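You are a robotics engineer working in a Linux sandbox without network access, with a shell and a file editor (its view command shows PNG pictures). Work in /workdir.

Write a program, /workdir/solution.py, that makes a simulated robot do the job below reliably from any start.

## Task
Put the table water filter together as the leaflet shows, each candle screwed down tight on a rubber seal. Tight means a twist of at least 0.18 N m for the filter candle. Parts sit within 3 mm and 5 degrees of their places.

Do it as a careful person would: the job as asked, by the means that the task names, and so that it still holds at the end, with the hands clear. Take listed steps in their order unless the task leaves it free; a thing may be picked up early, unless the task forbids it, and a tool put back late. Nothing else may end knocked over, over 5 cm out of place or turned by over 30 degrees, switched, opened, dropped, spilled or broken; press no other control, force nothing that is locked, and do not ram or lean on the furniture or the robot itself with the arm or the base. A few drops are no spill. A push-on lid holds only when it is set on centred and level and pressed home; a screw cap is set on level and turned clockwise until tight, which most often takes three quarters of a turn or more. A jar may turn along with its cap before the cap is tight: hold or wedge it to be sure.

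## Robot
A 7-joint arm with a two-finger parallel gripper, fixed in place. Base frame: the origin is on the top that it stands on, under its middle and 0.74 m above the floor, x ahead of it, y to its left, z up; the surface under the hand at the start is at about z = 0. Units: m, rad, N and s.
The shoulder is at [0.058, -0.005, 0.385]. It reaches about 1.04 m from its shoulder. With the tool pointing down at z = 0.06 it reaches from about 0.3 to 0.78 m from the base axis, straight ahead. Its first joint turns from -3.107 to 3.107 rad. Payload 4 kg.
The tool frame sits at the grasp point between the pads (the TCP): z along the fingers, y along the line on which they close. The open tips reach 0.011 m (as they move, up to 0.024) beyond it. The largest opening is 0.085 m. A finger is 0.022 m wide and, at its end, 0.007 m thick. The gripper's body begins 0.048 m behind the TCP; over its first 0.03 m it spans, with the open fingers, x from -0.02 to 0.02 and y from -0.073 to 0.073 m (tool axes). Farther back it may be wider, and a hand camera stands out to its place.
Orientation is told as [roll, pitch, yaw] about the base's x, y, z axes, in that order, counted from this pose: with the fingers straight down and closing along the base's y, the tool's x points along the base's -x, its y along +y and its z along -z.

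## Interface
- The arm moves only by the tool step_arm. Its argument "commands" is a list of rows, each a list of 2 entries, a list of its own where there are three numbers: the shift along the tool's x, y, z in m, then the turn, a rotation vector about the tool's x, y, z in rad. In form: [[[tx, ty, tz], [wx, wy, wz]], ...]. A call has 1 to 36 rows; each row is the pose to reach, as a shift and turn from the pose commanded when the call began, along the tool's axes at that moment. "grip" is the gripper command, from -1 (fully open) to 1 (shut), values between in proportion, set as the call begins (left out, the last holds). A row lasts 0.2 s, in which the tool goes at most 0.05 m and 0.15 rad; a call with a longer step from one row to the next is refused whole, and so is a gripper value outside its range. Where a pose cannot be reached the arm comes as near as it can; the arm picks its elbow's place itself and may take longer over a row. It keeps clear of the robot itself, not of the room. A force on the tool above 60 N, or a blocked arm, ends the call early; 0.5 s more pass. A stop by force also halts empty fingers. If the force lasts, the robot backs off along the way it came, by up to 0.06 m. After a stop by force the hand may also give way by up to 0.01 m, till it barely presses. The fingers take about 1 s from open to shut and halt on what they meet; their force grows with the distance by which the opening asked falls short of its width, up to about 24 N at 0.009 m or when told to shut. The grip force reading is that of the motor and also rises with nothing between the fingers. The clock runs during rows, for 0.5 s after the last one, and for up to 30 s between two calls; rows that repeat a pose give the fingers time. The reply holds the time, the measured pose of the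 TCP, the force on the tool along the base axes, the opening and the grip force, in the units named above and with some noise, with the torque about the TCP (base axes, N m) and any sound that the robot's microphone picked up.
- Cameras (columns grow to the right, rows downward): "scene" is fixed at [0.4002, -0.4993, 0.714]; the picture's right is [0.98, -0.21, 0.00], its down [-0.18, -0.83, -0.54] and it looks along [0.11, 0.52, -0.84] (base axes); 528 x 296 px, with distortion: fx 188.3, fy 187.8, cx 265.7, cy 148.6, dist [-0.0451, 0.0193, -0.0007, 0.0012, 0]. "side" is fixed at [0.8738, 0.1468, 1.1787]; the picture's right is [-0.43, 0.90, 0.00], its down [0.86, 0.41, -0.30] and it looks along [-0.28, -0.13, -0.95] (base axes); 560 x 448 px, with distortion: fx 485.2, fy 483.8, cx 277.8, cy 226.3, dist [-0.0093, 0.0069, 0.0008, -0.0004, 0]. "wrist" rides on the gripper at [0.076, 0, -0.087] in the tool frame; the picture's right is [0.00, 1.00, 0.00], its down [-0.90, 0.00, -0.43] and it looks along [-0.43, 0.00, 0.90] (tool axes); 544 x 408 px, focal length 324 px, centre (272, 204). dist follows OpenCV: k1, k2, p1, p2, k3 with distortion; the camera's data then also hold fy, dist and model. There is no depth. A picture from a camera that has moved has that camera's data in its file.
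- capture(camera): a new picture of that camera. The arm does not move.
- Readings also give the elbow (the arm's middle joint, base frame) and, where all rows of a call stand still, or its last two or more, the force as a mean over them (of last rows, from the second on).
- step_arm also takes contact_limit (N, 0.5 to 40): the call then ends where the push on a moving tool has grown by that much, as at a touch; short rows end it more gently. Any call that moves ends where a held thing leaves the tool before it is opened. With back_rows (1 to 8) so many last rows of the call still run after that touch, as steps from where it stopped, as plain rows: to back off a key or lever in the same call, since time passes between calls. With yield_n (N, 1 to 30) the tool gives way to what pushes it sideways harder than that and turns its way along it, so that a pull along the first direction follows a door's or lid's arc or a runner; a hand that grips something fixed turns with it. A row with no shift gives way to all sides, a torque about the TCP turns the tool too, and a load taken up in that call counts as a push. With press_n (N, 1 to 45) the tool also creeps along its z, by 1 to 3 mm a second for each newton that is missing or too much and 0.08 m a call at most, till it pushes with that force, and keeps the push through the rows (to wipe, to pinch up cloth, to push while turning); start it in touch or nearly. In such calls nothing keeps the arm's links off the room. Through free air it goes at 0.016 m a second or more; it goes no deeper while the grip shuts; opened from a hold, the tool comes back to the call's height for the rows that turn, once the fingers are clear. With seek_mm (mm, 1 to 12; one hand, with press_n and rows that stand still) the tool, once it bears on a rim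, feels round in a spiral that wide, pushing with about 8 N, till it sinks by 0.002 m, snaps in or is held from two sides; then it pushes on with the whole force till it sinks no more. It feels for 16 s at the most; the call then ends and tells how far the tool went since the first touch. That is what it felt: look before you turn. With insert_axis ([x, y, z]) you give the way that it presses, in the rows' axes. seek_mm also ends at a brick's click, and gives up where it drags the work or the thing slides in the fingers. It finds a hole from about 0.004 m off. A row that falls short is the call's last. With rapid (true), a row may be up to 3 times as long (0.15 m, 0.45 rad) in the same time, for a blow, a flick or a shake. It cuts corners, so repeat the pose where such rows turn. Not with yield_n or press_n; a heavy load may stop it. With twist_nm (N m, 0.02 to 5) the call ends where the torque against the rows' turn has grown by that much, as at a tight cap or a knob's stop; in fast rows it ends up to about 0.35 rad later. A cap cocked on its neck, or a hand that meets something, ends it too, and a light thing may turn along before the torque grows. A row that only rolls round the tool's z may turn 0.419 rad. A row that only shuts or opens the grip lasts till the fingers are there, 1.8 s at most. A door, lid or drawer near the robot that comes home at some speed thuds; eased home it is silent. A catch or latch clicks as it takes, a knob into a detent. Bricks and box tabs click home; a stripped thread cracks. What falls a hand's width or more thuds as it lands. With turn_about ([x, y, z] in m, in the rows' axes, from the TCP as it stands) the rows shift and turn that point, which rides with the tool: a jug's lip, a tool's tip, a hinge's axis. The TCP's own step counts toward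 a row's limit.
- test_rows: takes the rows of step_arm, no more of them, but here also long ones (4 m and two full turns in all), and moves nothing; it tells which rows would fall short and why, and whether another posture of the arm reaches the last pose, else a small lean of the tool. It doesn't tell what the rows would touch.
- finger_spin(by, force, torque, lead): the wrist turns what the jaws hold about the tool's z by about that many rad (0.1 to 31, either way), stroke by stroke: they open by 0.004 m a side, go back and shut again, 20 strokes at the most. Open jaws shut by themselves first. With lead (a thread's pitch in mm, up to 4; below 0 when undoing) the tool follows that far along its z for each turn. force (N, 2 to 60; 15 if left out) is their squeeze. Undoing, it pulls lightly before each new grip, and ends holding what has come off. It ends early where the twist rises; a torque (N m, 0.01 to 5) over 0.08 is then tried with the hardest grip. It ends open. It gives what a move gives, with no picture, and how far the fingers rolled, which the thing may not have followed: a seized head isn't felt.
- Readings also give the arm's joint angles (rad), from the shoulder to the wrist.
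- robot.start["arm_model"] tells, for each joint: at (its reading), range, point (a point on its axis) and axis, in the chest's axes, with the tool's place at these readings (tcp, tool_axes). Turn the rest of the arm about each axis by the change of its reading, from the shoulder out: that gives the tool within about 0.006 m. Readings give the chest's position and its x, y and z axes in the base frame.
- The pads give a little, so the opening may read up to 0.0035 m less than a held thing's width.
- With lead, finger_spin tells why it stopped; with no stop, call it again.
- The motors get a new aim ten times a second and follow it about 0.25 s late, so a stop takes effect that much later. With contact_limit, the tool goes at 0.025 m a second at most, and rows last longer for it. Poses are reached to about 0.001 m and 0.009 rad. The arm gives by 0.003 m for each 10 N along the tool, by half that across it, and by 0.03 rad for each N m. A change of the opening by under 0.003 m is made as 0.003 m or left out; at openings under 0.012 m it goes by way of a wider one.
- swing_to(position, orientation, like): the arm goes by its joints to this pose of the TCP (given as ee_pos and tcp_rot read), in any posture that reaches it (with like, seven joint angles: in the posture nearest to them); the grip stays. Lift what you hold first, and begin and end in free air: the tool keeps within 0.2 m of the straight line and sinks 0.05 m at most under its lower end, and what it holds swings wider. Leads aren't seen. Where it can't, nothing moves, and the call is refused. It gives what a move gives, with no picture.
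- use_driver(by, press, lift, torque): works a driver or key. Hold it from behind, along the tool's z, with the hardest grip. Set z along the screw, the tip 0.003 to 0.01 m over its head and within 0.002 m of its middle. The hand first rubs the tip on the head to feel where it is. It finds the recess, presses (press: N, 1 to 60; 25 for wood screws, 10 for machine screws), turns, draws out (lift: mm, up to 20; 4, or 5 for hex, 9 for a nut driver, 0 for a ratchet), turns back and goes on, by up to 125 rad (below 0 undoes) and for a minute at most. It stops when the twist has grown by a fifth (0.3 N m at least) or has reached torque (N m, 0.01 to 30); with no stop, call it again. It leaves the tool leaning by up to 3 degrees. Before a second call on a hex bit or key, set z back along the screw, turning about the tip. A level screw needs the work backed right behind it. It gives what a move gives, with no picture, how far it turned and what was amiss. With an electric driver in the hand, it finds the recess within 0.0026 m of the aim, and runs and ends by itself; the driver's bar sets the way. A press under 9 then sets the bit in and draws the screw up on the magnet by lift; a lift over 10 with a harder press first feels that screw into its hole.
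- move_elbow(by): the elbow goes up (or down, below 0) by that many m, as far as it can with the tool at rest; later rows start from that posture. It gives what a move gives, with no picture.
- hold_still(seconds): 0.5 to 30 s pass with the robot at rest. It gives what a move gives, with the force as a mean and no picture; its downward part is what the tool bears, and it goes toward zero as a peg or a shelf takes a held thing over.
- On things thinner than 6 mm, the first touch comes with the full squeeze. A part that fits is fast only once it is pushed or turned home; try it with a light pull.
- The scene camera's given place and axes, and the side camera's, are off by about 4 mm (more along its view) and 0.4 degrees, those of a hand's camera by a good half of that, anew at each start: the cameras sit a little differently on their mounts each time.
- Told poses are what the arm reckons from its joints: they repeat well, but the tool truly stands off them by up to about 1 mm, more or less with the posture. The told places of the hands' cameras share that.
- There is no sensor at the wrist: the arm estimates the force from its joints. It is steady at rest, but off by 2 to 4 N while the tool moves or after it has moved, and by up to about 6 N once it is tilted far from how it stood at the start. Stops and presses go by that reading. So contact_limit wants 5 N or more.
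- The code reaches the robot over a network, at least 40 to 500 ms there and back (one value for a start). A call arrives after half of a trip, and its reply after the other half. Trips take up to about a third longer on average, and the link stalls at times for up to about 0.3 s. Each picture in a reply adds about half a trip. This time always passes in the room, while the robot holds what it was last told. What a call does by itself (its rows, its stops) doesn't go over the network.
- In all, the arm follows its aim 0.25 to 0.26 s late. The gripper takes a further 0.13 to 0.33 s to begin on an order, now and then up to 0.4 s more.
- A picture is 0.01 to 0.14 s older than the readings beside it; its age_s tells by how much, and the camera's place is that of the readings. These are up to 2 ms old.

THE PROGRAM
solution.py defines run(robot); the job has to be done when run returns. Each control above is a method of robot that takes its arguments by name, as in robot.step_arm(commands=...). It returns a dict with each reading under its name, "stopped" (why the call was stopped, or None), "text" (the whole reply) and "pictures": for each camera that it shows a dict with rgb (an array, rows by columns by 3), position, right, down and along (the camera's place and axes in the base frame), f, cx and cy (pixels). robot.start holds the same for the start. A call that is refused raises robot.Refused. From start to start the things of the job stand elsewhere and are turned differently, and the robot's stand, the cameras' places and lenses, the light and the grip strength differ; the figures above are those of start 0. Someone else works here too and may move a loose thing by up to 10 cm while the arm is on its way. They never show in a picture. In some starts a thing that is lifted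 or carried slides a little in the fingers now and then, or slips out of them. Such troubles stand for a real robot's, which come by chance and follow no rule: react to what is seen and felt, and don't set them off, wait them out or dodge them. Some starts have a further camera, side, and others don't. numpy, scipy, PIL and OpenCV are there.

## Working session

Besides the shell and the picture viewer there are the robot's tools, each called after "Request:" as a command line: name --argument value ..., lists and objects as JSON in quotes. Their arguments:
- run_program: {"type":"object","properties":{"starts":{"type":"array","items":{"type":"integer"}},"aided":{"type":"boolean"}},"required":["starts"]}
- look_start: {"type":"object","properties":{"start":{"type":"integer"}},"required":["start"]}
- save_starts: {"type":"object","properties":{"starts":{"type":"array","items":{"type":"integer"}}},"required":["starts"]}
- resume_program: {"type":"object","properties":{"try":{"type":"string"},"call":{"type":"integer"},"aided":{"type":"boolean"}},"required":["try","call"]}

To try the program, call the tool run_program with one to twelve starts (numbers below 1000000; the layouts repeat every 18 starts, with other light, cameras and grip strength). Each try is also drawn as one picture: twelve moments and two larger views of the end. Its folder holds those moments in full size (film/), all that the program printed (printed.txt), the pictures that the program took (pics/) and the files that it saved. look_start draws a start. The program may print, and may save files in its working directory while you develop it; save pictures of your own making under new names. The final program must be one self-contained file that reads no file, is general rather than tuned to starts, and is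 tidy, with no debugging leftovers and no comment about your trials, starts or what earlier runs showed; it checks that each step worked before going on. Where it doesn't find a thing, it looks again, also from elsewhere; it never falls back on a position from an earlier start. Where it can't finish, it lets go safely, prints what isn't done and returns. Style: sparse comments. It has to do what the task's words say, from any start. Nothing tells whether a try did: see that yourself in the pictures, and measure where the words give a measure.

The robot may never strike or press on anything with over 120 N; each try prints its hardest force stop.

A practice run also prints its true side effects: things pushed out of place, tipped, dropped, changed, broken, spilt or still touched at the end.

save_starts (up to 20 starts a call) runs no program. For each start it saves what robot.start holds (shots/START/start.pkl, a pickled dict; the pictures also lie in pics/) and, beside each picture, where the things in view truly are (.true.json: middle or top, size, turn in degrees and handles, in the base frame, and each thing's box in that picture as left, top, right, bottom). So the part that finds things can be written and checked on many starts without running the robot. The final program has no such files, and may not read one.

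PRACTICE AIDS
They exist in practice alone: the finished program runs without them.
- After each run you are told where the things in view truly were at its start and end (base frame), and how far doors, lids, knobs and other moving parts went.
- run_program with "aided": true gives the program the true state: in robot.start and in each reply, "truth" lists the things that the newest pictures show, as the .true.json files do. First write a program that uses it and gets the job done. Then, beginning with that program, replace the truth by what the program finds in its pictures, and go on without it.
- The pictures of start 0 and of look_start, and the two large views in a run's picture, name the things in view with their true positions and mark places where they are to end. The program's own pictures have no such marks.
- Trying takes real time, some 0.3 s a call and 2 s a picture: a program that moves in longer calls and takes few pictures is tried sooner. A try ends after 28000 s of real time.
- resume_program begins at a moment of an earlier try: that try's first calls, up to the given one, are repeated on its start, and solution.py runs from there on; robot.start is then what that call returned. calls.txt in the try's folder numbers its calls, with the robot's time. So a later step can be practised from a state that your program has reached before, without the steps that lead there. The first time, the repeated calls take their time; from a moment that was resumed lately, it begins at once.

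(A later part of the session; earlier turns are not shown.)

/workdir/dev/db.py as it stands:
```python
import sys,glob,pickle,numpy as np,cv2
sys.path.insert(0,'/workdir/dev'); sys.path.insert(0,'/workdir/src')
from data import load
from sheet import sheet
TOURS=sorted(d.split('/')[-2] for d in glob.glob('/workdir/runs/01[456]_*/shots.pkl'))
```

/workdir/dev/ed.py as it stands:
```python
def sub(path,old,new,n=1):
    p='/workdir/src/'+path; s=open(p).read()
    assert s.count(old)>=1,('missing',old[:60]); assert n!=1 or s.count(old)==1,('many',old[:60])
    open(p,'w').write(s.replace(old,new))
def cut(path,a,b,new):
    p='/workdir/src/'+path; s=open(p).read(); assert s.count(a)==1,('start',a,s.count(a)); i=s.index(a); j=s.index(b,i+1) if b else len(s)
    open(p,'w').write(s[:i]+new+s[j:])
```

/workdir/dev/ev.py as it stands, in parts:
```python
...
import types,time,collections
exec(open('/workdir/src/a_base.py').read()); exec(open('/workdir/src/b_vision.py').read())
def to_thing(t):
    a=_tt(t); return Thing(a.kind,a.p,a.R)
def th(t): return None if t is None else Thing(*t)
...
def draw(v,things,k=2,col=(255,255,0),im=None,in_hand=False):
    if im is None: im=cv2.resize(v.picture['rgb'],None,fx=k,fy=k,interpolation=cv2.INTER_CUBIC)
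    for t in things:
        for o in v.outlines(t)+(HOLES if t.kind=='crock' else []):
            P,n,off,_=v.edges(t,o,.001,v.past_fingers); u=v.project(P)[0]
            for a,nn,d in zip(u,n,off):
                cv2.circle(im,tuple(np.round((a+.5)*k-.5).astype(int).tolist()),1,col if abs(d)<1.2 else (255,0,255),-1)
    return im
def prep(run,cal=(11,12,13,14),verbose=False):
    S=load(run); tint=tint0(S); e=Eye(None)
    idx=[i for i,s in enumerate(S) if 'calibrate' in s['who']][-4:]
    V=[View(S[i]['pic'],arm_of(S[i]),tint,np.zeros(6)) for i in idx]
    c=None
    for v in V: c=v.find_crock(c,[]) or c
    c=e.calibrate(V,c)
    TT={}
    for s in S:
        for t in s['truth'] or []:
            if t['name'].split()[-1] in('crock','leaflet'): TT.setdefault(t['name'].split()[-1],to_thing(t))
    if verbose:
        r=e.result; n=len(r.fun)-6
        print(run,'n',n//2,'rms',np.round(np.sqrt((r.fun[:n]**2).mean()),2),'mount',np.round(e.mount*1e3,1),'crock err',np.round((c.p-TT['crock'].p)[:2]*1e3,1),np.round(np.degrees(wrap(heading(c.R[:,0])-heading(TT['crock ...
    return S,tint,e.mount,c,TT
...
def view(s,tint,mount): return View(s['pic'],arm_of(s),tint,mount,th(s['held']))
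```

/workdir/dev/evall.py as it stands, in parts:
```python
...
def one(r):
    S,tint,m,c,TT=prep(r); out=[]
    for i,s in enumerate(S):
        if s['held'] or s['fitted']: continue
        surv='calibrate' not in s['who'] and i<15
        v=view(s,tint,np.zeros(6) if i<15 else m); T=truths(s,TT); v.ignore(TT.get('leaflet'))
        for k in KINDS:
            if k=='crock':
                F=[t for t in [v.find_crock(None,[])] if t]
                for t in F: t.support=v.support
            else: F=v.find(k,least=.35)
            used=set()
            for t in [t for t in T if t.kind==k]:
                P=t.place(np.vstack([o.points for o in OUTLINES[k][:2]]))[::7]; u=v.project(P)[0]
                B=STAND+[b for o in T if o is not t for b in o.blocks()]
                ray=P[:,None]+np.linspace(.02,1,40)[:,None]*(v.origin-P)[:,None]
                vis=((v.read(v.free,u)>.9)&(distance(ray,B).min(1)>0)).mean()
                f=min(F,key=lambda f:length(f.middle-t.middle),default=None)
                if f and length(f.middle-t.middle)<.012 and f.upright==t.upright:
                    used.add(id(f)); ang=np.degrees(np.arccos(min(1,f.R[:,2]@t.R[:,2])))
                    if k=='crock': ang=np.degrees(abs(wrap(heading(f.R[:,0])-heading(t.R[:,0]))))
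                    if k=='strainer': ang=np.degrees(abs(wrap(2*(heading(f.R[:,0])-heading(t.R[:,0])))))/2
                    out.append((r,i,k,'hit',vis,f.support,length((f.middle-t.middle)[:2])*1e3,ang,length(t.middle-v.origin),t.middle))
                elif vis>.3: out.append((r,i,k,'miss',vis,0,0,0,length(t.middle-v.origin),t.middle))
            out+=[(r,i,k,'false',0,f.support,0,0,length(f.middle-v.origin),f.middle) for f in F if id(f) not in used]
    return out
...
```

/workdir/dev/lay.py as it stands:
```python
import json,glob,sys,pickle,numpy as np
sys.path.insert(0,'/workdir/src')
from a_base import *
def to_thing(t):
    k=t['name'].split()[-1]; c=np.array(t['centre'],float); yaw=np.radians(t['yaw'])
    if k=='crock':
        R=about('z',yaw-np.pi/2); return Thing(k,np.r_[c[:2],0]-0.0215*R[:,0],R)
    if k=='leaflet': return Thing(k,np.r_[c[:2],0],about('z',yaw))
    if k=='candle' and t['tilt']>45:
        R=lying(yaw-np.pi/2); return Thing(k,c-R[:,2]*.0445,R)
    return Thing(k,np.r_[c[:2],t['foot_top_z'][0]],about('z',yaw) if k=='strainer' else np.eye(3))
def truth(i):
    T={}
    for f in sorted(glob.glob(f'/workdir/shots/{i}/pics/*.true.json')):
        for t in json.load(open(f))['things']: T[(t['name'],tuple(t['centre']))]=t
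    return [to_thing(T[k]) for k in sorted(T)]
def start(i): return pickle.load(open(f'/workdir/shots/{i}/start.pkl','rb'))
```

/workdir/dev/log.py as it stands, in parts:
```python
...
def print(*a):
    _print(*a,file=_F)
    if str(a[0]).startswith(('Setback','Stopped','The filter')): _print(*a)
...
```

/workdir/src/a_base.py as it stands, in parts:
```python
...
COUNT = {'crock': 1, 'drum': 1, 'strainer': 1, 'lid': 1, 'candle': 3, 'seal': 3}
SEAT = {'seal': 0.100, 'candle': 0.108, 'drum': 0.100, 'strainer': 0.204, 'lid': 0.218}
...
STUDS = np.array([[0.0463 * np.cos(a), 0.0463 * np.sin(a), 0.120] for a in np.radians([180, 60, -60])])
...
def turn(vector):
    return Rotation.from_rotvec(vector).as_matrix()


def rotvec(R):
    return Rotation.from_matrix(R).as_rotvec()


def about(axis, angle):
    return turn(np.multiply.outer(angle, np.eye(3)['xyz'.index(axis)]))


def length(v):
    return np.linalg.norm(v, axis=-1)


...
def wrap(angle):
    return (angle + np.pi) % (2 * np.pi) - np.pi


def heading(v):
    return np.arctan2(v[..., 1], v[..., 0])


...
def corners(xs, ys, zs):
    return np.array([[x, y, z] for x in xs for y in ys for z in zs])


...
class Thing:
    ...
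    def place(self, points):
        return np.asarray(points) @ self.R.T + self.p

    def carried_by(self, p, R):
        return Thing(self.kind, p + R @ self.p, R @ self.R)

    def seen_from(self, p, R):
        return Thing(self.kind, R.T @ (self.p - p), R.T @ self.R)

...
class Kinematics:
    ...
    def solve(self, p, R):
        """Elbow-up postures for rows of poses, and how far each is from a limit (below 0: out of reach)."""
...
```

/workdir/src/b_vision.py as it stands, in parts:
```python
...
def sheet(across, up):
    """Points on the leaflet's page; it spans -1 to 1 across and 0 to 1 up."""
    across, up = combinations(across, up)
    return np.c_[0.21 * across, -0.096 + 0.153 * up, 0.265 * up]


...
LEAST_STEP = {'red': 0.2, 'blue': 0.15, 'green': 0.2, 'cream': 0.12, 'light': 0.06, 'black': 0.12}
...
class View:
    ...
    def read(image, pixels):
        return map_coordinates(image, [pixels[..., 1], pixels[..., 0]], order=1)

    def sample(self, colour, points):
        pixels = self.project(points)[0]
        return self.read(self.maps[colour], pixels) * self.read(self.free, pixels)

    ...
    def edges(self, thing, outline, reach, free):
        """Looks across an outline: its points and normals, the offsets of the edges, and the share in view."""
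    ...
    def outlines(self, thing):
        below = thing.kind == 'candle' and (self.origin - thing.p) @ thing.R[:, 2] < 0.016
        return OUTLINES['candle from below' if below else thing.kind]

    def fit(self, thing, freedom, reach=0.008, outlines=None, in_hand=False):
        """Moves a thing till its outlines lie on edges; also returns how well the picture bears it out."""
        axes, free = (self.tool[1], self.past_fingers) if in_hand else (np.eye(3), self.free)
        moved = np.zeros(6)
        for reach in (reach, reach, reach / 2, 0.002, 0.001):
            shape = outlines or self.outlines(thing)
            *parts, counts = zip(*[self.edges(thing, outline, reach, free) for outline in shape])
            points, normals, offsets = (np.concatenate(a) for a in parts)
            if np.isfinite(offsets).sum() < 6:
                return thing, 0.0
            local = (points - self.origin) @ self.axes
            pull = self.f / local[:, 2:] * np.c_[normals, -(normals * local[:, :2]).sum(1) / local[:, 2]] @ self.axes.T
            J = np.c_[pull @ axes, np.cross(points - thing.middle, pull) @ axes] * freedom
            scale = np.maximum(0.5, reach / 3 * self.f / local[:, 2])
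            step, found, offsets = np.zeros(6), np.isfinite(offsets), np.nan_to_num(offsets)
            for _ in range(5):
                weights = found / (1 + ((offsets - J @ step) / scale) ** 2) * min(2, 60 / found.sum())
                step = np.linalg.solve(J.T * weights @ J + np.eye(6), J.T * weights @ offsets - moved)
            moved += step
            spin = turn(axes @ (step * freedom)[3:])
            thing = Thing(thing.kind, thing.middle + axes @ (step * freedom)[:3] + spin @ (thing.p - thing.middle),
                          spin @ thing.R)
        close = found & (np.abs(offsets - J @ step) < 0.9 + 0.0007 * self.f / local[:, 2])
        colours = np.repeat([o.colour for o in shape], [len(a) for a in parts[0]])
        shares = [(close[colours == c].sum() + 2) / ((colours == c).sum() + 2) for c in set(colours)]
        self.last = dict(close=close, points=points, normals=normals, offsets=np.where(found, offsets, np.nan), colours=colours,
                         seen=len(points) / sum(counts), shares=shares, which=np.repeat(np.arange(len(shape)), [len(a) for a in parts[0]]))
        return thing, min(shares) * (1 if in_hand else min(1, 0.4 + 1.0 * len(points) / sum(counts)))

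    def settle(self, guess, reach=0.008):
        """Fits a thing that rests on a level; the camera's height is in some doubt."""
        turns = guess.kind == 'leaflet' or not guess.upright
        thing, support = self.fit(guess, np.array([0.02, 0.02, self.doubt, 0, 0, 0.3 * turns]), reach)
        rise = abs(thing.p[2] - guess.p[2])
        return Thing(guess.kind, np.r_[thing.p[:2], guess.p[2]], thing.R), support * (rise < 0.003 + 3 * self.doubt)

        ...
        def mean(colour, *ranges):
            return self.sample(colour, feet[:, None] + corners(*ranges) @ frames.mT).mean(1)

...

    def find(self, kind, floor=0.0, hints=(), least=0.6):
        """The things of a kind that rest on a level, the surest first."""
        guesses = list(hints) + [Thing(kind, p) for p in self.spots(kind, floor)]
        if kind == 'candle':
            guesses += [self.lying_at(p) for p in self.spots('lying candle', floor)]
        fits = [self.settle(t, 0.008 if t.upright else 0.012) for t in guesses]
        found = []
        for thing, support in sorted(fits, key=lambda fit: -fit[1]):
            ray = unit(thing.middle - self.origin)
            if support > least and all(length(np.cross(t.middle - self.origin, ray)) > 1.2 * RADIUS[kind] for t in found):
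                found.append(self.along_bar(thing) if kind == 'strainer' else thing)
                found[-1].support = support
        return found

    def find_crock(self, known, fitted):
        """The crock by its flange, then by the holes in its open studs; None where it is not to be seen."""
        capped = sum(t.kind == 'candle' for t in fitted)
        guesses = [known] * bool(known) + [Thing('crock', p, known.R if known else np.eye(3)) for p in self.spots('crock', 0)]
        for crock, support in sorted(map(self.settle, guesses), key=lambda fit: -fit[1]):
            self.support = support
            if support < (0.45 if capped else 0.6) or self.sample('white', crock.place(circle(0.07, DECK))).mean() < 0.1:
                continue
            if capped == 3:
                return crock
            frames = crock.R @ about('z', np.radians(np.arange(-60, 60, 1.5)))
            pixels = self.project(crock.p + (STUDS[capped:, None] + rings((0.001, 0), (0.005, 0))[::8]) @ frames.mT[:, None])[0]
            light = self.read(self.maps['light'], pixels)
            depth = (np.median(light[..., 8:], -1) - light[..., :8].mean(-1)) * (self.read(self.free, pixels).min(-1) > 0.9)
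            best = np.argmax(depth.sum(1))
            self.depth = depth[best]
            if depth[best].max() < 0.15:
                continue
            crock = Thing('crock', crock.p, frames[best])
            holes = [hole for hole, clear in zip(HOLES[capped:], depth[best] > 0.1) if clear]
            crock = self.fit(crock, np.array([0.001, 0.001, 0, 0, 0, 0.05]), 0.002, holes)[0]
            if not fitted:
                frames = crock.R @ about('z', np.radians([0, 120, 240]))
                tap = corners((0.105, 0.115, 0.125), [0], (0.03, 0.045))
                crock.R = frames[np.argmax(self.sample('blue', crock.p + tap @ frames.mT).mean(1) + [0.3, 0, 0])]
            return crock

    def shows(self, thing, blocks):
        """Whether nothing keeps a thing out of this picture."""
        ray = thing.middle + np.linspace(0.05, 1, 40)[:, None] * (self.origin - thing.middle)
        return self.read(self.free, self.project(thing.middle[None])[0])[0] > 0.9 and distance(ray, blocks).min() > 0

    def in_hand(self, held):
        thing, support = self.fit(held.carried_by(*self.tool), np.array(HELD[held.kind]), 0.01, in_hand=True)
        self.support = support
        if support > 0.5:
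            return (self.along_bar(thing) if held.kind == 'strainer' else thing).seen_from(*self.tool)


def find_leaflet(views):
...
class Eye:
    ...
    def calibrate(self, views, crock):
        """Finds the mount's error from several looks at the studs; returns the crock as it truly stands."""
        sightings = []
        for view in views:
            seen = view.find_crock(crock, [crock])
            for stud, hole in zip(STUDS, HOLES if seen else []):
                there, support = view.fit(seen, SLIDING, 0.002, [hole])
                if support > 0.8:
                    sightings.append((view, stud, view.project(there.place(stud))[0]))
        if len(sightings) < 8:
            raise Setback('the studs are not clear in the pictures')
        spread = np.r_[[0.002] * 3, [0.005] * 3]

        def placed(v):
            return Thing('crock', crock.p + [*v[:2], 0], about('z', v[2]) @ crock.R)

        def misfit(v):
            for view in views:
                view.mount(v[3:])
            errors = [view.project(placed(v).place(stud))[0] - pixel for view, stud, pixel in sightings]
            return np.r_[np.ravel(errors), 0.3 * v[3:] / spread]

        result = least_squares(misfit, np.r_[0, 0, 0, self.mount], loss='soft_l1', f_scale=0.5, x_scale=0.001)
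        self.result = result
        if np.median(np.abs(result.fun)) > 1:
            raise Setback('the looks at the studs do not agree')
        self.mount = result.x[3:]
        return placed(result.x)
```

View /tmp/a.png

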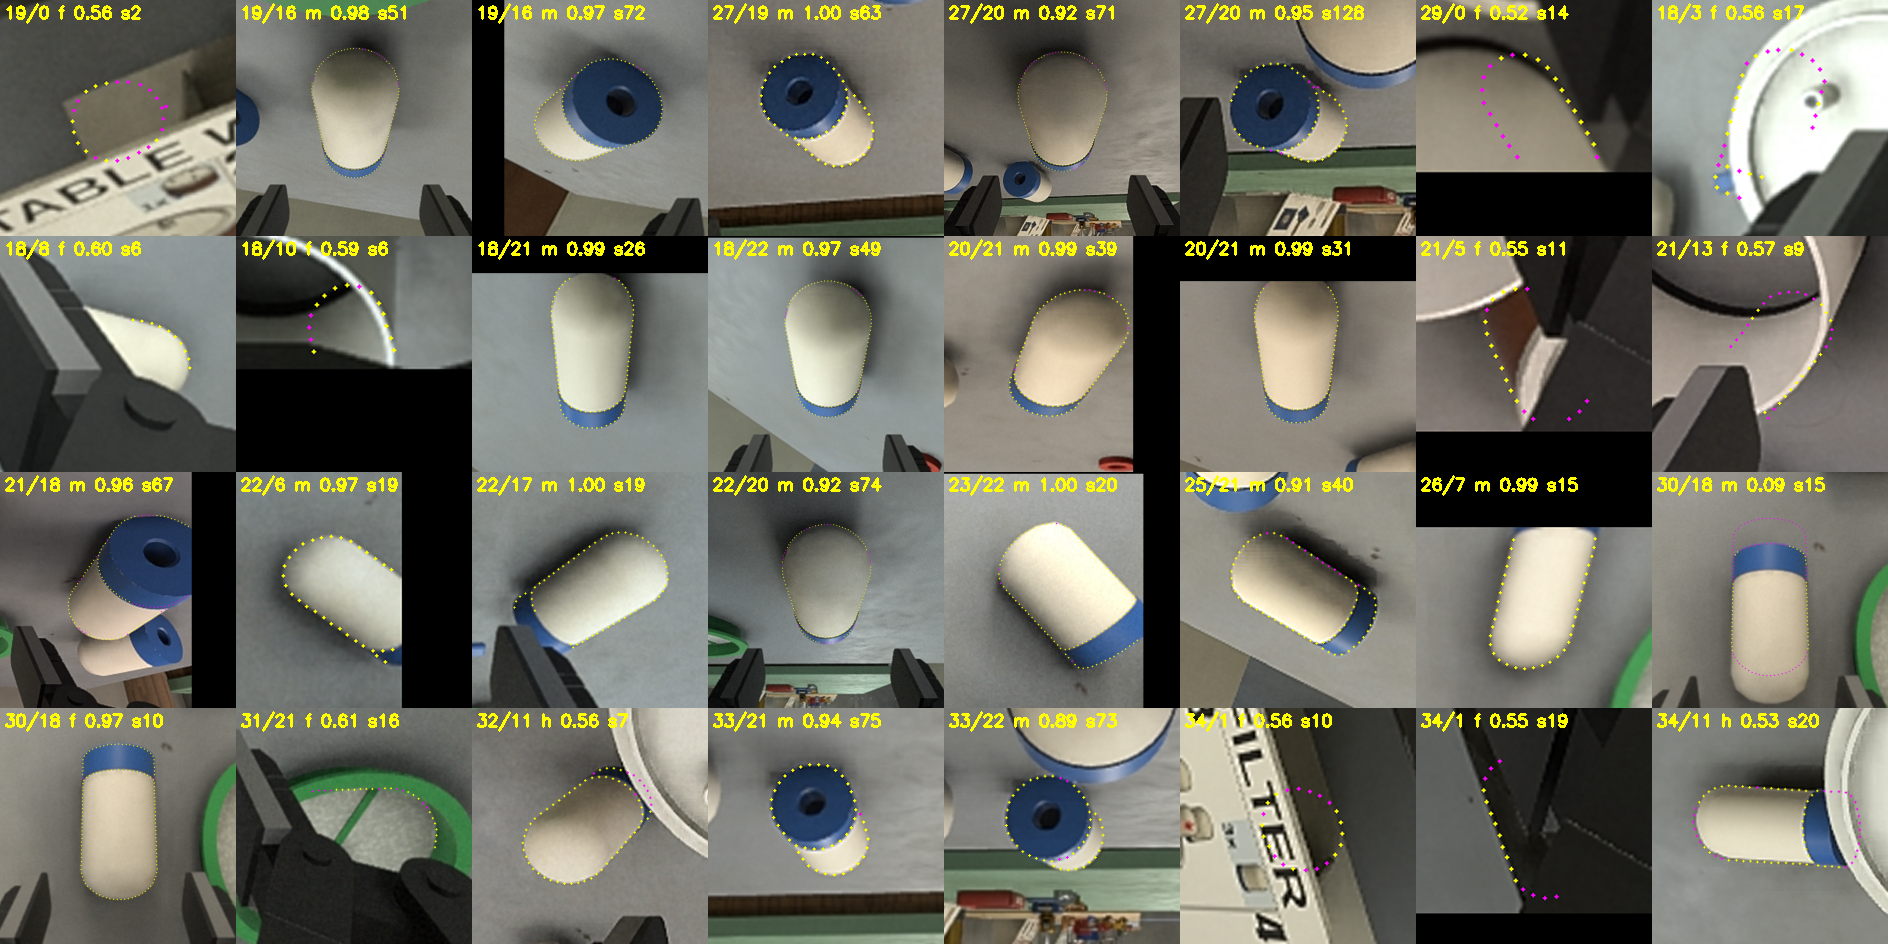

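```bash
cd /workdir && python3 - <<'E'
import sys; sys.path.insert(0,'dev')
from ed import *
cut('b_vision.py','            crock = self.fit(crock, np.array([0.001, 0.001','    def shows(','''            return self.fit(crock, np.array([0.001, 0.001, 0, 0, 0, 0.05]), 0.002, holes)[0]

''')
sub('b_vision.py','''        self.mount = result.x[3:]
        return placed(result.x)''','''        self.mount, crock = result.x[3:], placed(result.x)
        frames = crock.R @ about('z', np.radians([0, 120, 240]))
        tap = crock.p + corners((0.105, 0.115, 0.125), [0], (0.03, 0.045)) @ frames.mT
        return Thing('crock', crock.p, frames[np.argmax(sum(view.sample('blue', tap).mean(1) for view in views))])''')
sub('b_vision.py',"def find_crock(self, known, fitted):","def find_crock(self, known, capped=0):")
sub('b_vision.py',"        capped = sum(t.kind == 'candle' for t in fitted)\n","")
sub('b_vision.py',"view.find_crock(crock, [crock])","view.find_crock(crock)")
sub('b_vision.py',"hints=(), least=0.6):","hints=(), least=0.7):")
sub('b_vision.py',"            if support > least and all(","            if support > least - 0.15 * any(length(t.middle - thing.middle) < 0.008 for t in hints) and all(")
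E
sed -i 's/find_crock(c,\[\])/find_crock(c)/; s/find_crock(None,\[\])/find_crock(None)/' dev/ev.py dev/evall.py
cat > /tmp/t2.py <<'E'
exec(open('/workdir/dev/ev.py').read())
for r in TOURS: prep(r,verbose=True); print()
S,tint,m,c,TT=prep('015_start23')
for n in (5,9,10,11):
    l=find_leaflet([view(s,tint,np.zeros(6)) for s in S[:n]]); print(n,l and l.support)
print([round(view(s,tint,np.zeros(6)).settle(TT['leaflet'],.02)[1],2) for s in S[:11]])
E
python3 /tmp/t2.py | sed 's/.*crock err//' | tr '\n' ' '
cat > dev/inh.py <<'E'
exec(open('/workdir/dev/ev.py').read())
S,tint,m,c,TT=prep(sys.argv[1],verbose=True); print(); ims=[]
for i,s in enumerate(S):
    h=th(s['held'])
    if not h: continue
    v=view(s,tint,m); g=v.in_hand(h); T=[to_thing(t) for t in s['truth'] or []]
    T=[t.seen_from(s['p'],s['R']) for t in T if t.kind==h.kind]; t=min(T,key=lambda t:length(t.middle-h.middle),default=None)
    tl=[x['tilt'] for x in s['truth'] or [] if x['name'].endswith(h.kind) and length(np.array(x['centre'])-h.carried_by(s['p'],s['R']).middle)<.02]
    print(i,h.kind,s['who'].split('<')[2],round(v.support,2),'fit-prior',g and np.round((g.middle-h.middle)*1e3,1),g and np.round(np.degrees(rotvec(g.R@h.R.T)),1),'truth-prior',t and np.round((t.middle-h.middle)*1e3,1),'tilt',tl,g and round(np.degrees(np.arccos(g.carried_by(s['p'],s['R']).R[2,2])),1))
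    ims.append((str(i),draw(v,[(g or h).carried_by(s['p'],s['R'])],1)))
sel=eval(sys.argv[2]) if len(sys.argv)>2 else range(0,len(ims),2)
__import__('sheet').sheet([x for x in ims if int(x[0]) in sel],4,476,357,'/tmp/a.png')
E
python3 dev/inh.py 013_start0 "[17,37,43,48,59,60,66,70,71,72,77,83]"
```

```text
 [0.  0.3] -0.1   [-0.3 -1.1] -0.1   [-0.4 -0.1] 0.3   [-0.5 -0.4] -0.1   [0.7 0. ] -0.3   [ 0.4 -1.1] -0.1   [-0.5 -0.5] 0.1   [-0.5  0.1] -0.0   [-0.  -0.1] 0.2   [ 1.  -0.3] -0.1   [ 0.2 -0.1] 0.3   [-0.3  0. ] -0.1   [-0.7 -0.7] 0.0   [ 0.1 -0.8] 0.2   [-0.3  0. ] 0.0   [-0.2 -0.1] -0.1   [-0.2  0.5] -0.0   [-0.5  0.6] 0.0  5 None 9 0.9736842105263158 10 0.74 11 0.74 [np.float64(0.0), np.float64(0.0), np.float64(0.6), np.float64(0.69), np.float64(0.57), np.float64(0.0), np.float64(0.0), np.float64(0.32), np.float64(0.0), np.float64(0.74), np.float64(0.58)] 013_start0 n 12 rms 0.09 mount [-0.4  1.8  1.   1.6 -1.6 -4.6] crock err [-0.6 -0.5] 0.2 
16 seal pick 1.0 fit-prior [-0.6  0.   0.6] [ 0.   0.1 -0. ] truth-prior [ 0.3 -0.8 -0.3] tilt [0] 0.2
17 seal land 0.7 fit-prior [-0.4  0.2  0.6] [-0.   1.2 -0. ] truth-prior [-0.2 -0.8  0. ] tilt [0] 1.0
18 seal land 0.77 fit-prior [0.2 0.3 0.6] [-0.   0.3  0. ] truth-prior [-0.  -0.6  0.4] tilt [0] 0.3
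23 seal pick 1.0 fit-prior [-0.4 -0.1  0.5] [ 0.  -0.2  0. ] truth-prior [0.4 0.3 0.1] tilt [0] 0.5
24 seal land 1.0 fit-prior [-0.9 -0.3  0.6] [-0.   0.3  0. ] truth-prior [ 0.5 -0.4  0.4] tilt [1] 0.5
25 seal land 0.92 fit-prior [-0.7 -0.1  0.3] [-0.  -0.7  0. ] truth-prior [-0.   0.4 -0.1] tilt [1] 0.5
30 seal pick 0.98 fit-prior [0.3 0.1 0.4] [-0.  -0.7 -0. ] truth-prior [ 0.9  0.6 -0.4] tilt [0] 0.7
31 seal land 0.75 fit-prior [ 0.  -0.1  0.8] [0.  1.6 0. ] truth-prior [ 0.9 -0.2  0.5] tilt [0] 1.6
32 seal land 0.77 fit-prior [0.3 0.2 0.5] [ 0.  -0.4 -0. ] truth-prior [ 0.4 -0.2 -0.1] tilt [1] 0.7
37 candle pick 0.99 fit-prior [ 0.7 -0.7  0.8] [-0.2  3.4 -0.2] truth-prior [-0.  -1.1 -0.3] tilt [90] 86.6
38 candle set_down 1.0 fit-prior [-1.9 -0.5 -1. ] [-0.1 -3.3 -0.1] truth-prior [-0.5 -0.6  0.5] tilt [0] 3.5
42 candle pick 0.87 fit-prior [ 0.  -0.4  0.4] [-0.  -0.1 -0. ] truth-prior [-0.3 -0.7  1.5] tilt [1] 0.1
43 candle land 0.94 fit-prior [-0.3 -0.2  0.3] [-0.1 -1.1  0. ] truth-prior [-0.1 -0.3  1.9] tilt [1] 1.2
44 candle land 0.67 fit-prior [-0.6  0.6 -1.7] [0.  0.5 0. ] truth-prior [-0.9 -0.2  2.1] tilt [1] 0.8
48 candle pick 0.93 fit-prior [ 0.5 -0.2  0.4] [-0.1 -3.  -0.2] truth-prior [ 1.2 -0.4 -0.9] tilt [90] 92.6
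49 candle set_down 0.89 fit-prior [ 0.1 -0.   2.2] [-0.2 -0.5 -0.2] truth-prior [-0.7 -0.4  2.1] tilt [1] 0.4
53 candle pick 0.88 fit-prior [-0.1 -0.1 -0.7] [-0.1  0.6  0. ] truth-prior [-0.3  0.1 -0.5] tilt [0] 0.6
54 candle land 0.94 fit-prior [-0.3  0.3 -0.5] [-0.2  0.2  0. ] truth-prior [-0.2 -0.1  0.3] tilt [0] 0.6
55 candle land 0.84 fit-prior [-0.4  0.3 -0.4] [-0.3  0.4  0. ] truth-prior [-0.4 -0.   0.4] tilt [0] 0.5
59 candle pick 0.99 fit-prior [ 1.1 -0.5 -0.2] [ 0.4  2.4 -0.5] truth-prior [0.7 0.2 0.3] tilt [90] 92.7
60 candle set_down 0.78 fit-prior [ 1.6  0.2 -0.7] [ 0.2  0.7 -0.3] truth-prior [1.4 0.3 0.1] tilt [1] 1.0
64 candle pick 0.95 fit-prior [-0.3  0.1 -0.7] [-0.   0.8  0. ] truth-prior [ 0.5 -0.3 -0.7] tilt [0] 0.8
65 candle land 0.93 fit-prior [-0.8  0.2 -0.6] [-0.3  0.2  0. ] truth-prior [-0.6  0.   0.6] tilt [0] 0.1
66 candle land 0.92 fit-prior [-0.8  0.2 -0.2] [-0.3  0.5  0. ] truth-prior [ 0.1 -0.   0. ] tilt [0] 0.3
70 drum pick 0.57 fit-prior [ 1.4  0.8 -1.5] [-0.4 -0.   0. ] truth-prior [ 0.5  0.1 -0.1] tilt [0] 0.4
71 drum land 0.85 fit-prior [ 0.4  0.9 -1.2] [-0.4 -0.1  0.3] truth-prior [-0.2  0.5  0.6] tilt [1] 0.6
72 drum land 0.59 fit-prior [ 1.   0.7 -1.9] [-0.3 -0.2  0.1] truth-prior [ 0.2  0.2 -0.5] tilt [0] 0.3
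76 strainer pick 0.99 fit-prior [ 0.3  0.2 -0.5] [ 0.1 -0.3 -0. ] truth-prior [-0.3  0.3 -0.1] tilt [0] 0.3
77 strainer land 0.87 fit-prior [ 0.2 -0.4 -0.7] [ 0.3 -0.2 -0. ] truth-prior [ 0.5 -0.   0.7] tilt [0] 0.5
78 strainer land 0.85 fit-prior [ 0.2 -0.3 -1. ] [ 0.2 -0.3  0. ] truth-prior [-0.2  0.6 -0.3] tilt [0] 0.6
82 lid pick 1.0 fit-prior [ 0.  -0.4 -0.6] [ 0.4  0.  -0. ] truth-prior [ 0.3 -0.6 -0.1] tilt [0] 0.3
83 lid land 0.94 fit-prior [ 0.4  0.1 -0.4] [ 0.1 -0.5  0. ] truth-prior [0.  0.3 0.5] tilt [0] 0.8
84 lid land 0.97 fit-prior [-0.4 -0.2 -0.3] [ 0. -1.  0.] truth-prior [-1.4 -0.7 -0. ] tilt [0] 1.0
```

View /tmp/a.png

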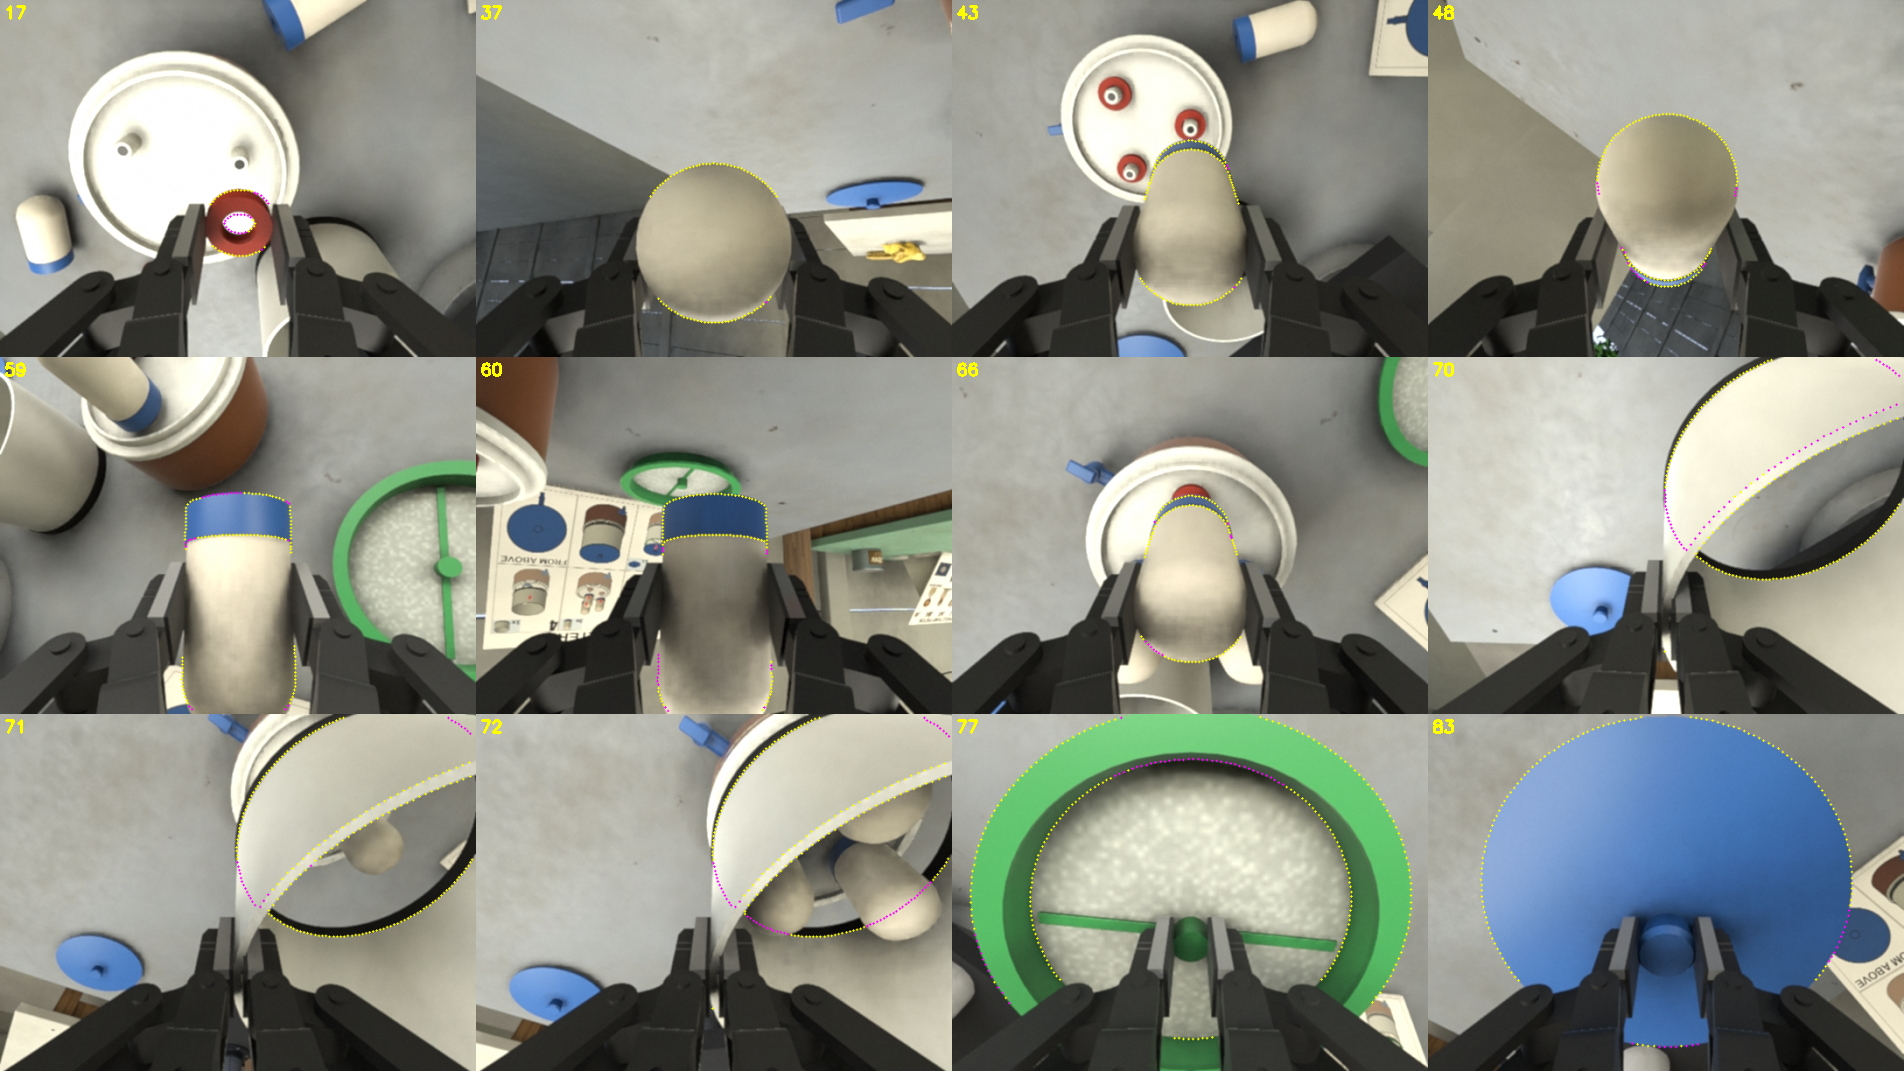

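```bash
cd /workdir && ls -l --time-style=full-iso runs/01[56]*/shots.pkl | awk '{print $7,$9}' | cut -c1-8,19- | tr '\n' ' '; python3 - <<'E'
import sys; sys.path.insert(0,'dev')
from ed import *
cut('b_vision.py','    def fit(self, thing, freedom','    def settle(','''    def fit(self, thing, freedom, reach=0.008, outlines=None, in_hand=False):
        """Moves a thing till its outlines lie on edges; also returns how well the picture bears it out."""
        axes, free = (self.tool[1], self.past_fingers) if in_hand else (np.eye(3), self.free)
        moved = np.zeros(6)
        for reach in (reach, reach, reach / 2, 0.002, 0.001):
            shape = outlines or self.outlines(thing)
            *parts, counts = zip(*[self.edges(thing, outline, reach, free) for outline in shape])
            points, normals, offsets = (np.concatenate(a) for a in parts)
            found, offsets = np.isfinite(offsets), np.nan_to_num(offsets)
            if found.sum() < 6:
                return thing, 0.0
            # Each colour may bleed a little over its edges.
            bleed = np.array([[o.sign * (o.colour == c) for c in LEAST_STEP] for o in shape])
            bleed = np.repeat(bleed, [len(a) for a in parts[0]], 0)
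            local = (points - self.origin) @ self.axes
            zoom = self.f / local[:, 2]
            pull = zoom[:, None] * np.c_[normals, -(normals * local[:, :2]).sum(1) / local[:, 2]] @ self.axes.T
            J = np.c_[np.c_[pull @ axes, np.cross(points - thing.middle, pull) @ axes] * freedom, 0.4 * bleed]
            step, prior = np.zeros(J.shape[1]), np.r_[moved, np.zeros(len(LEAST_STEP))]
            for _ in range(5):
                weights = found / (1 + ((offsets - J @ step) / np.maximum(0.5, reach / 3 * zoom)) ** 2)
                weighted = J.T * weights * min(2, 60 / found.sum())
                step = np.linalg.solve(weighted @ J + np.eye(len(step)), weighted @ offsets - prior)
            moved += step[:6]
            shift, spin = (step[:6] * freedom).reshape(2, 3) @ axes.T
            thing = Thing(thing.kind, thing.middle + shift + turn(spin) @ (thing.p - thing.middle), turn(spin) @ thing.R)
        close = found & (np.abs(offsets - J @ step) < 0.7 + 0.0006 * zoom)
        support = ((close @ np.abs(bleed) + 2) / (np.abs(bleed).sum(0) + 2)).min()
        return thing, support * (1 if in_hand else min(1, 0.4 + len(points) / sum(counts)))

''')
E
cat > dev/onc.py <<'E'
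exec(open('/workdir/dev/ev.py').read())
S,tint,m,c,TT=prep(sys.argv[1],verbose=True); print(); ims=[]
for i,s in enumerate(S):
    w=s['who'].split('<')
    if not(w[1] in('confirm','fit_seal','over_crock') or w[2]=='land'): continue
    v=view(s,tint,m); F=[th(t) for t in s['fitted']]; capped=sum(t.kind=='candle' for t in F); C=th(s['crock']); h=th(s['held']); D=[]
    last=[x for x in S[:i] if x['held']][-1]['held'][0] if w[1]!='over_crock' else None
    out=f"{i} {w[1]} {h and h.kind} "
    if last=='candle' and w[1]=='confirm': capped+=1
    if last in('seal','candle'):
        k=v.find_crock(C,capped); out+=f"crock {v.support:.2f} {k and np.round((k.p-c.p)[:2]*1e3,1)} {k and np.round(np.degrees(wrap(heading(k.R[:,0])-heading(c.R[:,0]))),1)} {np.round(getattr(v,'depth',0),2)}"; D+=[k] if k else []
    if not h and last:
        n=sum(t.kind==last for t in F); z=.11 if w[1]=='fit_seal' else SEAT[last]; seat=np.r_[c.place(STUDS[n] if COUNT[last]>1 else np.zeros(3))[:2],z]
        t,sup=v.settle(Thing(last,seat)); t2,sup2=v.fit(Thing(last,seat),np.array([.001,.001,.01,0,0,0])); out+=f" {last} {sup:.2f} {np.round((t.p-seat)*1e3,1)} freez {sup2:.2f} {np.round((t2.p-seat)*1e3,1)}"; D.append(t)
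    print(out); ims.append((str(i),draw(v,D,1)))
sel=eval(sys.argv[2])
__import__('sheet').sheet([x for x in ims if int(x[0]) in sel],4,476,357,'/tmp/a.png')
E
python3 dev/inh.py 013_start0 | cut -c1-100; python3 dev/onc.py 013_start0 "[19,20,45,54,56,65,67,73]"
```

```text
00:20:12 runs/015_start18/shots.pkl 00:19:53 runs/015_start20/shots.pkl 00:20:06 runs/015_start21/shots.pkl 00:20:08 runs/015_start22/shots.pkl 00:19:52 runs/015_start23/shots.pkl 00:20:19 runs/015_start24/shots.pkl 00:19:51 runs/015_start25/shots.pkl 00:19:57 runs/015_start26/shots.pkl 00:22:25 runs/016_start28/shots.pkl 00:22:42 runs/016_start30/shots.pkl 00:22:20 runs/016_start31/shots.pkl 00:22:32 runs/016_start32/shots.pkl 00:22:35 runs/016_start33/shots.pkl 00:22:34 runs/016_start34/shots.pkl 00:22:41 runs/016_start35/shots.pkl 013_start0 n 12 rms 0.09 mount [-0.4  1.7  1.   1.3 -1.6 -4.5] crock err [-0.6 -0.5] 0.2 
16 seal pick 1.0 fit-prior [-0.1  0.   0.1] [-0. -2. -0.] truth-prior [ 0.3 -0.8 -0.3] tilt [0] 2.0
17 seal land 0.87 fit-prior [ 0.1 -0.3  0. ] [-0.  -1.8 -0. ] truth-prior [-0.2 -0.8  0. ] tilt [0] 
18 seal land 0.9 fit-prior [0.4 0.2 0. ] [-0. -2. -0.] truth-prior [-0.  -0.6  0.4] tilt [0] 2.0
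23 seal pick 1.0 fit-prior [0.  0.1 0.1] [-0.  -1.9 -0. ] truth-prior [0.4 0.3 0.1] tilt [0] 2.0
24 seal land 0.97 fit-prior [-0.5 -0.2  0.2] [-0.1 -1.1 -0. ] truth-prior [ 0.5 -0.4  0.4] tilt [1] 
25 seal land 0.92 fit-prior [-0.2  0.2 -0.2] [-0.  -2.3  0. ] truth-prior [-0.   0.4 -0.1] tilt [1] 
30 seal pick 0.98 fit-prior [ 0.7  0.5 -0.1] [-0.  -2.2 -0. ] truth-prior [ 0.9  0.6 -0.4] tilt [0] 
31 seal land 0.9 fit-prior [0.8 0.1 0. ] [-0. -2. -0.] truth-prior [ 0.9 -0.2  0.5] tilt [0] 2.0
32 seal land 0.92 fit-prior [ 0.2 -0.1  0. ] [-0.  -1.8 -0. ] truth-prior [ 0.4 -0.2 -0.1] tilt [1] 
37 candle pick 0.98 fit-prior [ 0.7 -0.7  0.8] [-0.2  3.2 -0.2] truth-prior [-0.  -1.1 -0.3] tilt [9
38 candle set_down 0.99 fit-prior [-1.8 -0.6 -1. ] [-0.1 -3.4 -0.1] truth-prior [-0.5 -0.6  0.5] til
42 candle pick 0.87 fit-prior [-0.  -0.4  0.5] [-0.  0. -0.] truth-prior [-0.3 -0.7  1.5] tilt [1] 0
43 candle land 0.94 fit-prior [-0.2 -0.2  0.2] [-0.1 -1.1 -0. ] truth-prior [-0.1 -0.3  1.9] tilt [1
44 candle land 0.67 fit-prior [-1.   0.6 -0. ] [0.1 0.2 0. ] truth-prior [-0.9 -0.2  2.1] tilt [1] 0
48 candle pick 0.97 fit-prior [ 0.9 -0.2 -0.2] [-0.1 -2.7 -0.2] truth-prior [ 1.2 -0.4 -0.9] tilt [9
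49 candle set_down 0.89 fit-prior [0.3 0.  1.9] [-0.2 -0.3 -0.2] truth-prior [-0.7 -0.4  2.1] tilt [
53 candle pick 0.88 fit-prior [-0.  -0.1 -0.7] [-0.1  0.6  0. ] truth-prior [-0.3  0.1 -0.5] tilt [0
54 candle land 0.94 fit-prior [-0.3  0.3 -0.5] [-0.2  0.2  0. ] truth-prior [-0.2 -0.1  0.3] tilt [0
55 candle land 0.84 fit-prior [-0.4  0.3 -0.3] [-0.3  0.5  0. ] truth-prior [-0.4 -0.   0.4] tilt [0
59 candle pick 0.99 fit-prior [ 1.1 -0.5 -0.5] [ 0.4  1.3 -0.5] truth-prior [0.7 0.2 0.3] tilt [90] 
60 candle set_down 0.79 fit-prior [ 1.6  0.2 -0.7] [ 0.2  0.2 -0.3] truth-prior [1.4 0.3 0.1] tilt [
64 candle pick 0.94 fit-prior [ 0.1  0.1 -1.1] [-0.1  0.4  0. ] truth-prior [ 0.5 -0.3 -0.7] tilt [0
65 candle land 0.12 fit-prior None None truth-prior [-0.6  0.   0.6] tilt [0] None
66 candle land 0.92 fit-prior [-0.4  0.2 -0.6] [-0.3  0.   0. ] truth-prior [ 0.1 -0.   0. ] tilt [0
70 drum pick 0.57 fit-prior [ 1.4  0.8 -1.6] [-0.5 -0.  -0. ] truth-prior [ 0.5  0.1 -0.1] tilt [0] 
71 drum land 0.85 fit-prior [ 0.4  1.  -1.2] [-0.4 -0.1  0.3] truth-prior [-0.2  0.5  0.6] tilt [1] 
72 drum land 0.59 fit-prior [ 1.1  0.7 -1.9] [-0.3 -0.2  0.1] truth-prior [ 0.2  0.2 -0.5] tilt [0] 
76 strainer pick 0.99 fit-prior [ 0.4  0.3 -0.5] [ 0.1 -0.5  0. ] truth-prior [-0.3  0.3 -0.1] tilt 
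77 strainer land 0.88 fit-prior [ 0.2 -0.4 -0.7] [ 0.4 -0.3 -0. ] truth-prior [ 0.5 -0.   0.7] tilt 
78 strainer land 0.84 fit-prior [ 0.2 -0.2 -1. ] [ 0.2 -0.3  0. ] truth-prior [-0.2  0.6 -0.3] tilt 
82 lid pick 0.99 fit-prior [ 0.  -0.4 -0.6] [ 0.4  0.  -0. ] truth-prior [ 0.3 -0.6 -0.1] tilt [0] 0
83 lid land 0.94 fit-prior [ 0.4  0.1 -0.4] [ 0.1 -0.5  0. ] truth-prior [0.  0.3 0.5] tilt [0] 0.8
84 lid land 0.96 fit-prior [-0.4 -0.2 -0.3] [ 0. -1.  0.] truth-prior [-1.4 -0.7 -0. ] tilt [0] 1.0
013_start0 n 12 rms 0.09 mount [-0.4  1.7  1.   1.3 -1.6 -4.5] crock err [-0.6 -0.5] 0.2 
17 check_hold seal crock 1.00 [0.3 0.6] -0.0 [0.95 0.   0.7 ]
18 check_hold seal crock 1.00 [ 0.1 -0.1] 0.7 [0.   0.   0.81]
19 fit_seal None crock 1.00 [0.2 0.6] -0.0 [ 0.9 -0.   0.7] seal 0.92 [-0.   2.1  0. ] freez 0.93 [0.2 1.5 1.4]
20 confirm None crock 1.00 [0.2 0.2] -0.1 [0.96 0.65 0.7 ] seal 0.89 [0.7 0.2 0. ] freez 0.89 [ 0.5  0.9 -2.6]
24 check_hold seal crock 1.00 [-0.1 -0.1] 0.0 [1.2  1.15 1.22]
25 check_hold seal crock 0.92 None None 0
26 fit_seal None crock 1.00 [ 0.1 -0.3] 0.0 [1.26 0.93 1.22] seal 0.83 [-2.2  0.9  0. ] freez 0.94 [ 0.1 -0.   6.2]
27 confirm None crock 1.00 [ 0.1 -0.1] 0.0 [1.26 1.15 1.22] seal 0.89 [ 0.6 -0.2  0. ] freez 0.87 [-0.3  0.2 -3.1]
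31 check_hold seal crock 1.00 [-0.2 -0.1] 0.2 [ 0.   -0.    1.18]
32 check_hold seal crock 1.00 None None [0. 0. 0.]
33 fit_seal None crock 1.00 [-0.2  0.1] -0.0 [0.   0.   0.88] seal 0.82 [-0.8 -0.2  0. ] freez 0.84 [-0.1 -0.3  1.7]
34 confirm None crock 1.00 [-0.5  0.1] -0.0 [1.12 1.12 1.16] seal 0.89 [ 0.3 -0.1  0. ] freez 0.87 [-0.5  0.1 -2.8]
43 check_hold candle crock 1.00 [0.1 0.6] -0.1 [1.05 0.74 0.82]
44 check_hold candle crock 1.00 [-0.   0.2] 0.3 [-0.    0.    0.73]
45 confirm None crock 1.00 [-0.2  0.5] -0.1 [0.71 0.79] candle 0.60 [-0.1  0.4  0. ] freez 0.67 [0.1 0.2 1.7]
54 check_hold candle crock 0.83 [-0.1 -0.1] -0.0 [1.04 1.13]
55 check_hold candle crock 0.72 None None 0
56 confirm None crock 0.77 [0.1 0.2] -0.3 [1.11] candle 0.13 [0.3 0.2 0. ] freez 0.13 [0.4 0.1 0.3]
65 check_hold candle crock 1.00 [-0.5  0.5] -0.3 [1.13]
66 check_hold candle crock 0.00 None None 0
67 confirm None crock 0.36 None None 0 candle 0.79 [-0.6  0.   0. ] freez 0.79 [-0.1 -0.1  2. ]
71 check_hold drum 
72 check_hold drum 
73 confirm None  drum 0.66 [1.4 0.2 0. ] freez 0.66 [1.4 0.3 0.8]
77 check_hold strainer 
78 check_hold strainer 
79 confirm None  strainer 1.00 [ 0.3 -0.   0. ] freez 1.00 [ 0.3 -0.   0.8]
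83 check_hold lid 
84 check_hold lid 
85 confirm None  lid 0.98 [ 0.1 -0.4  0. ] freez 0.98 [ 0.2 -0.4  0.4]
```

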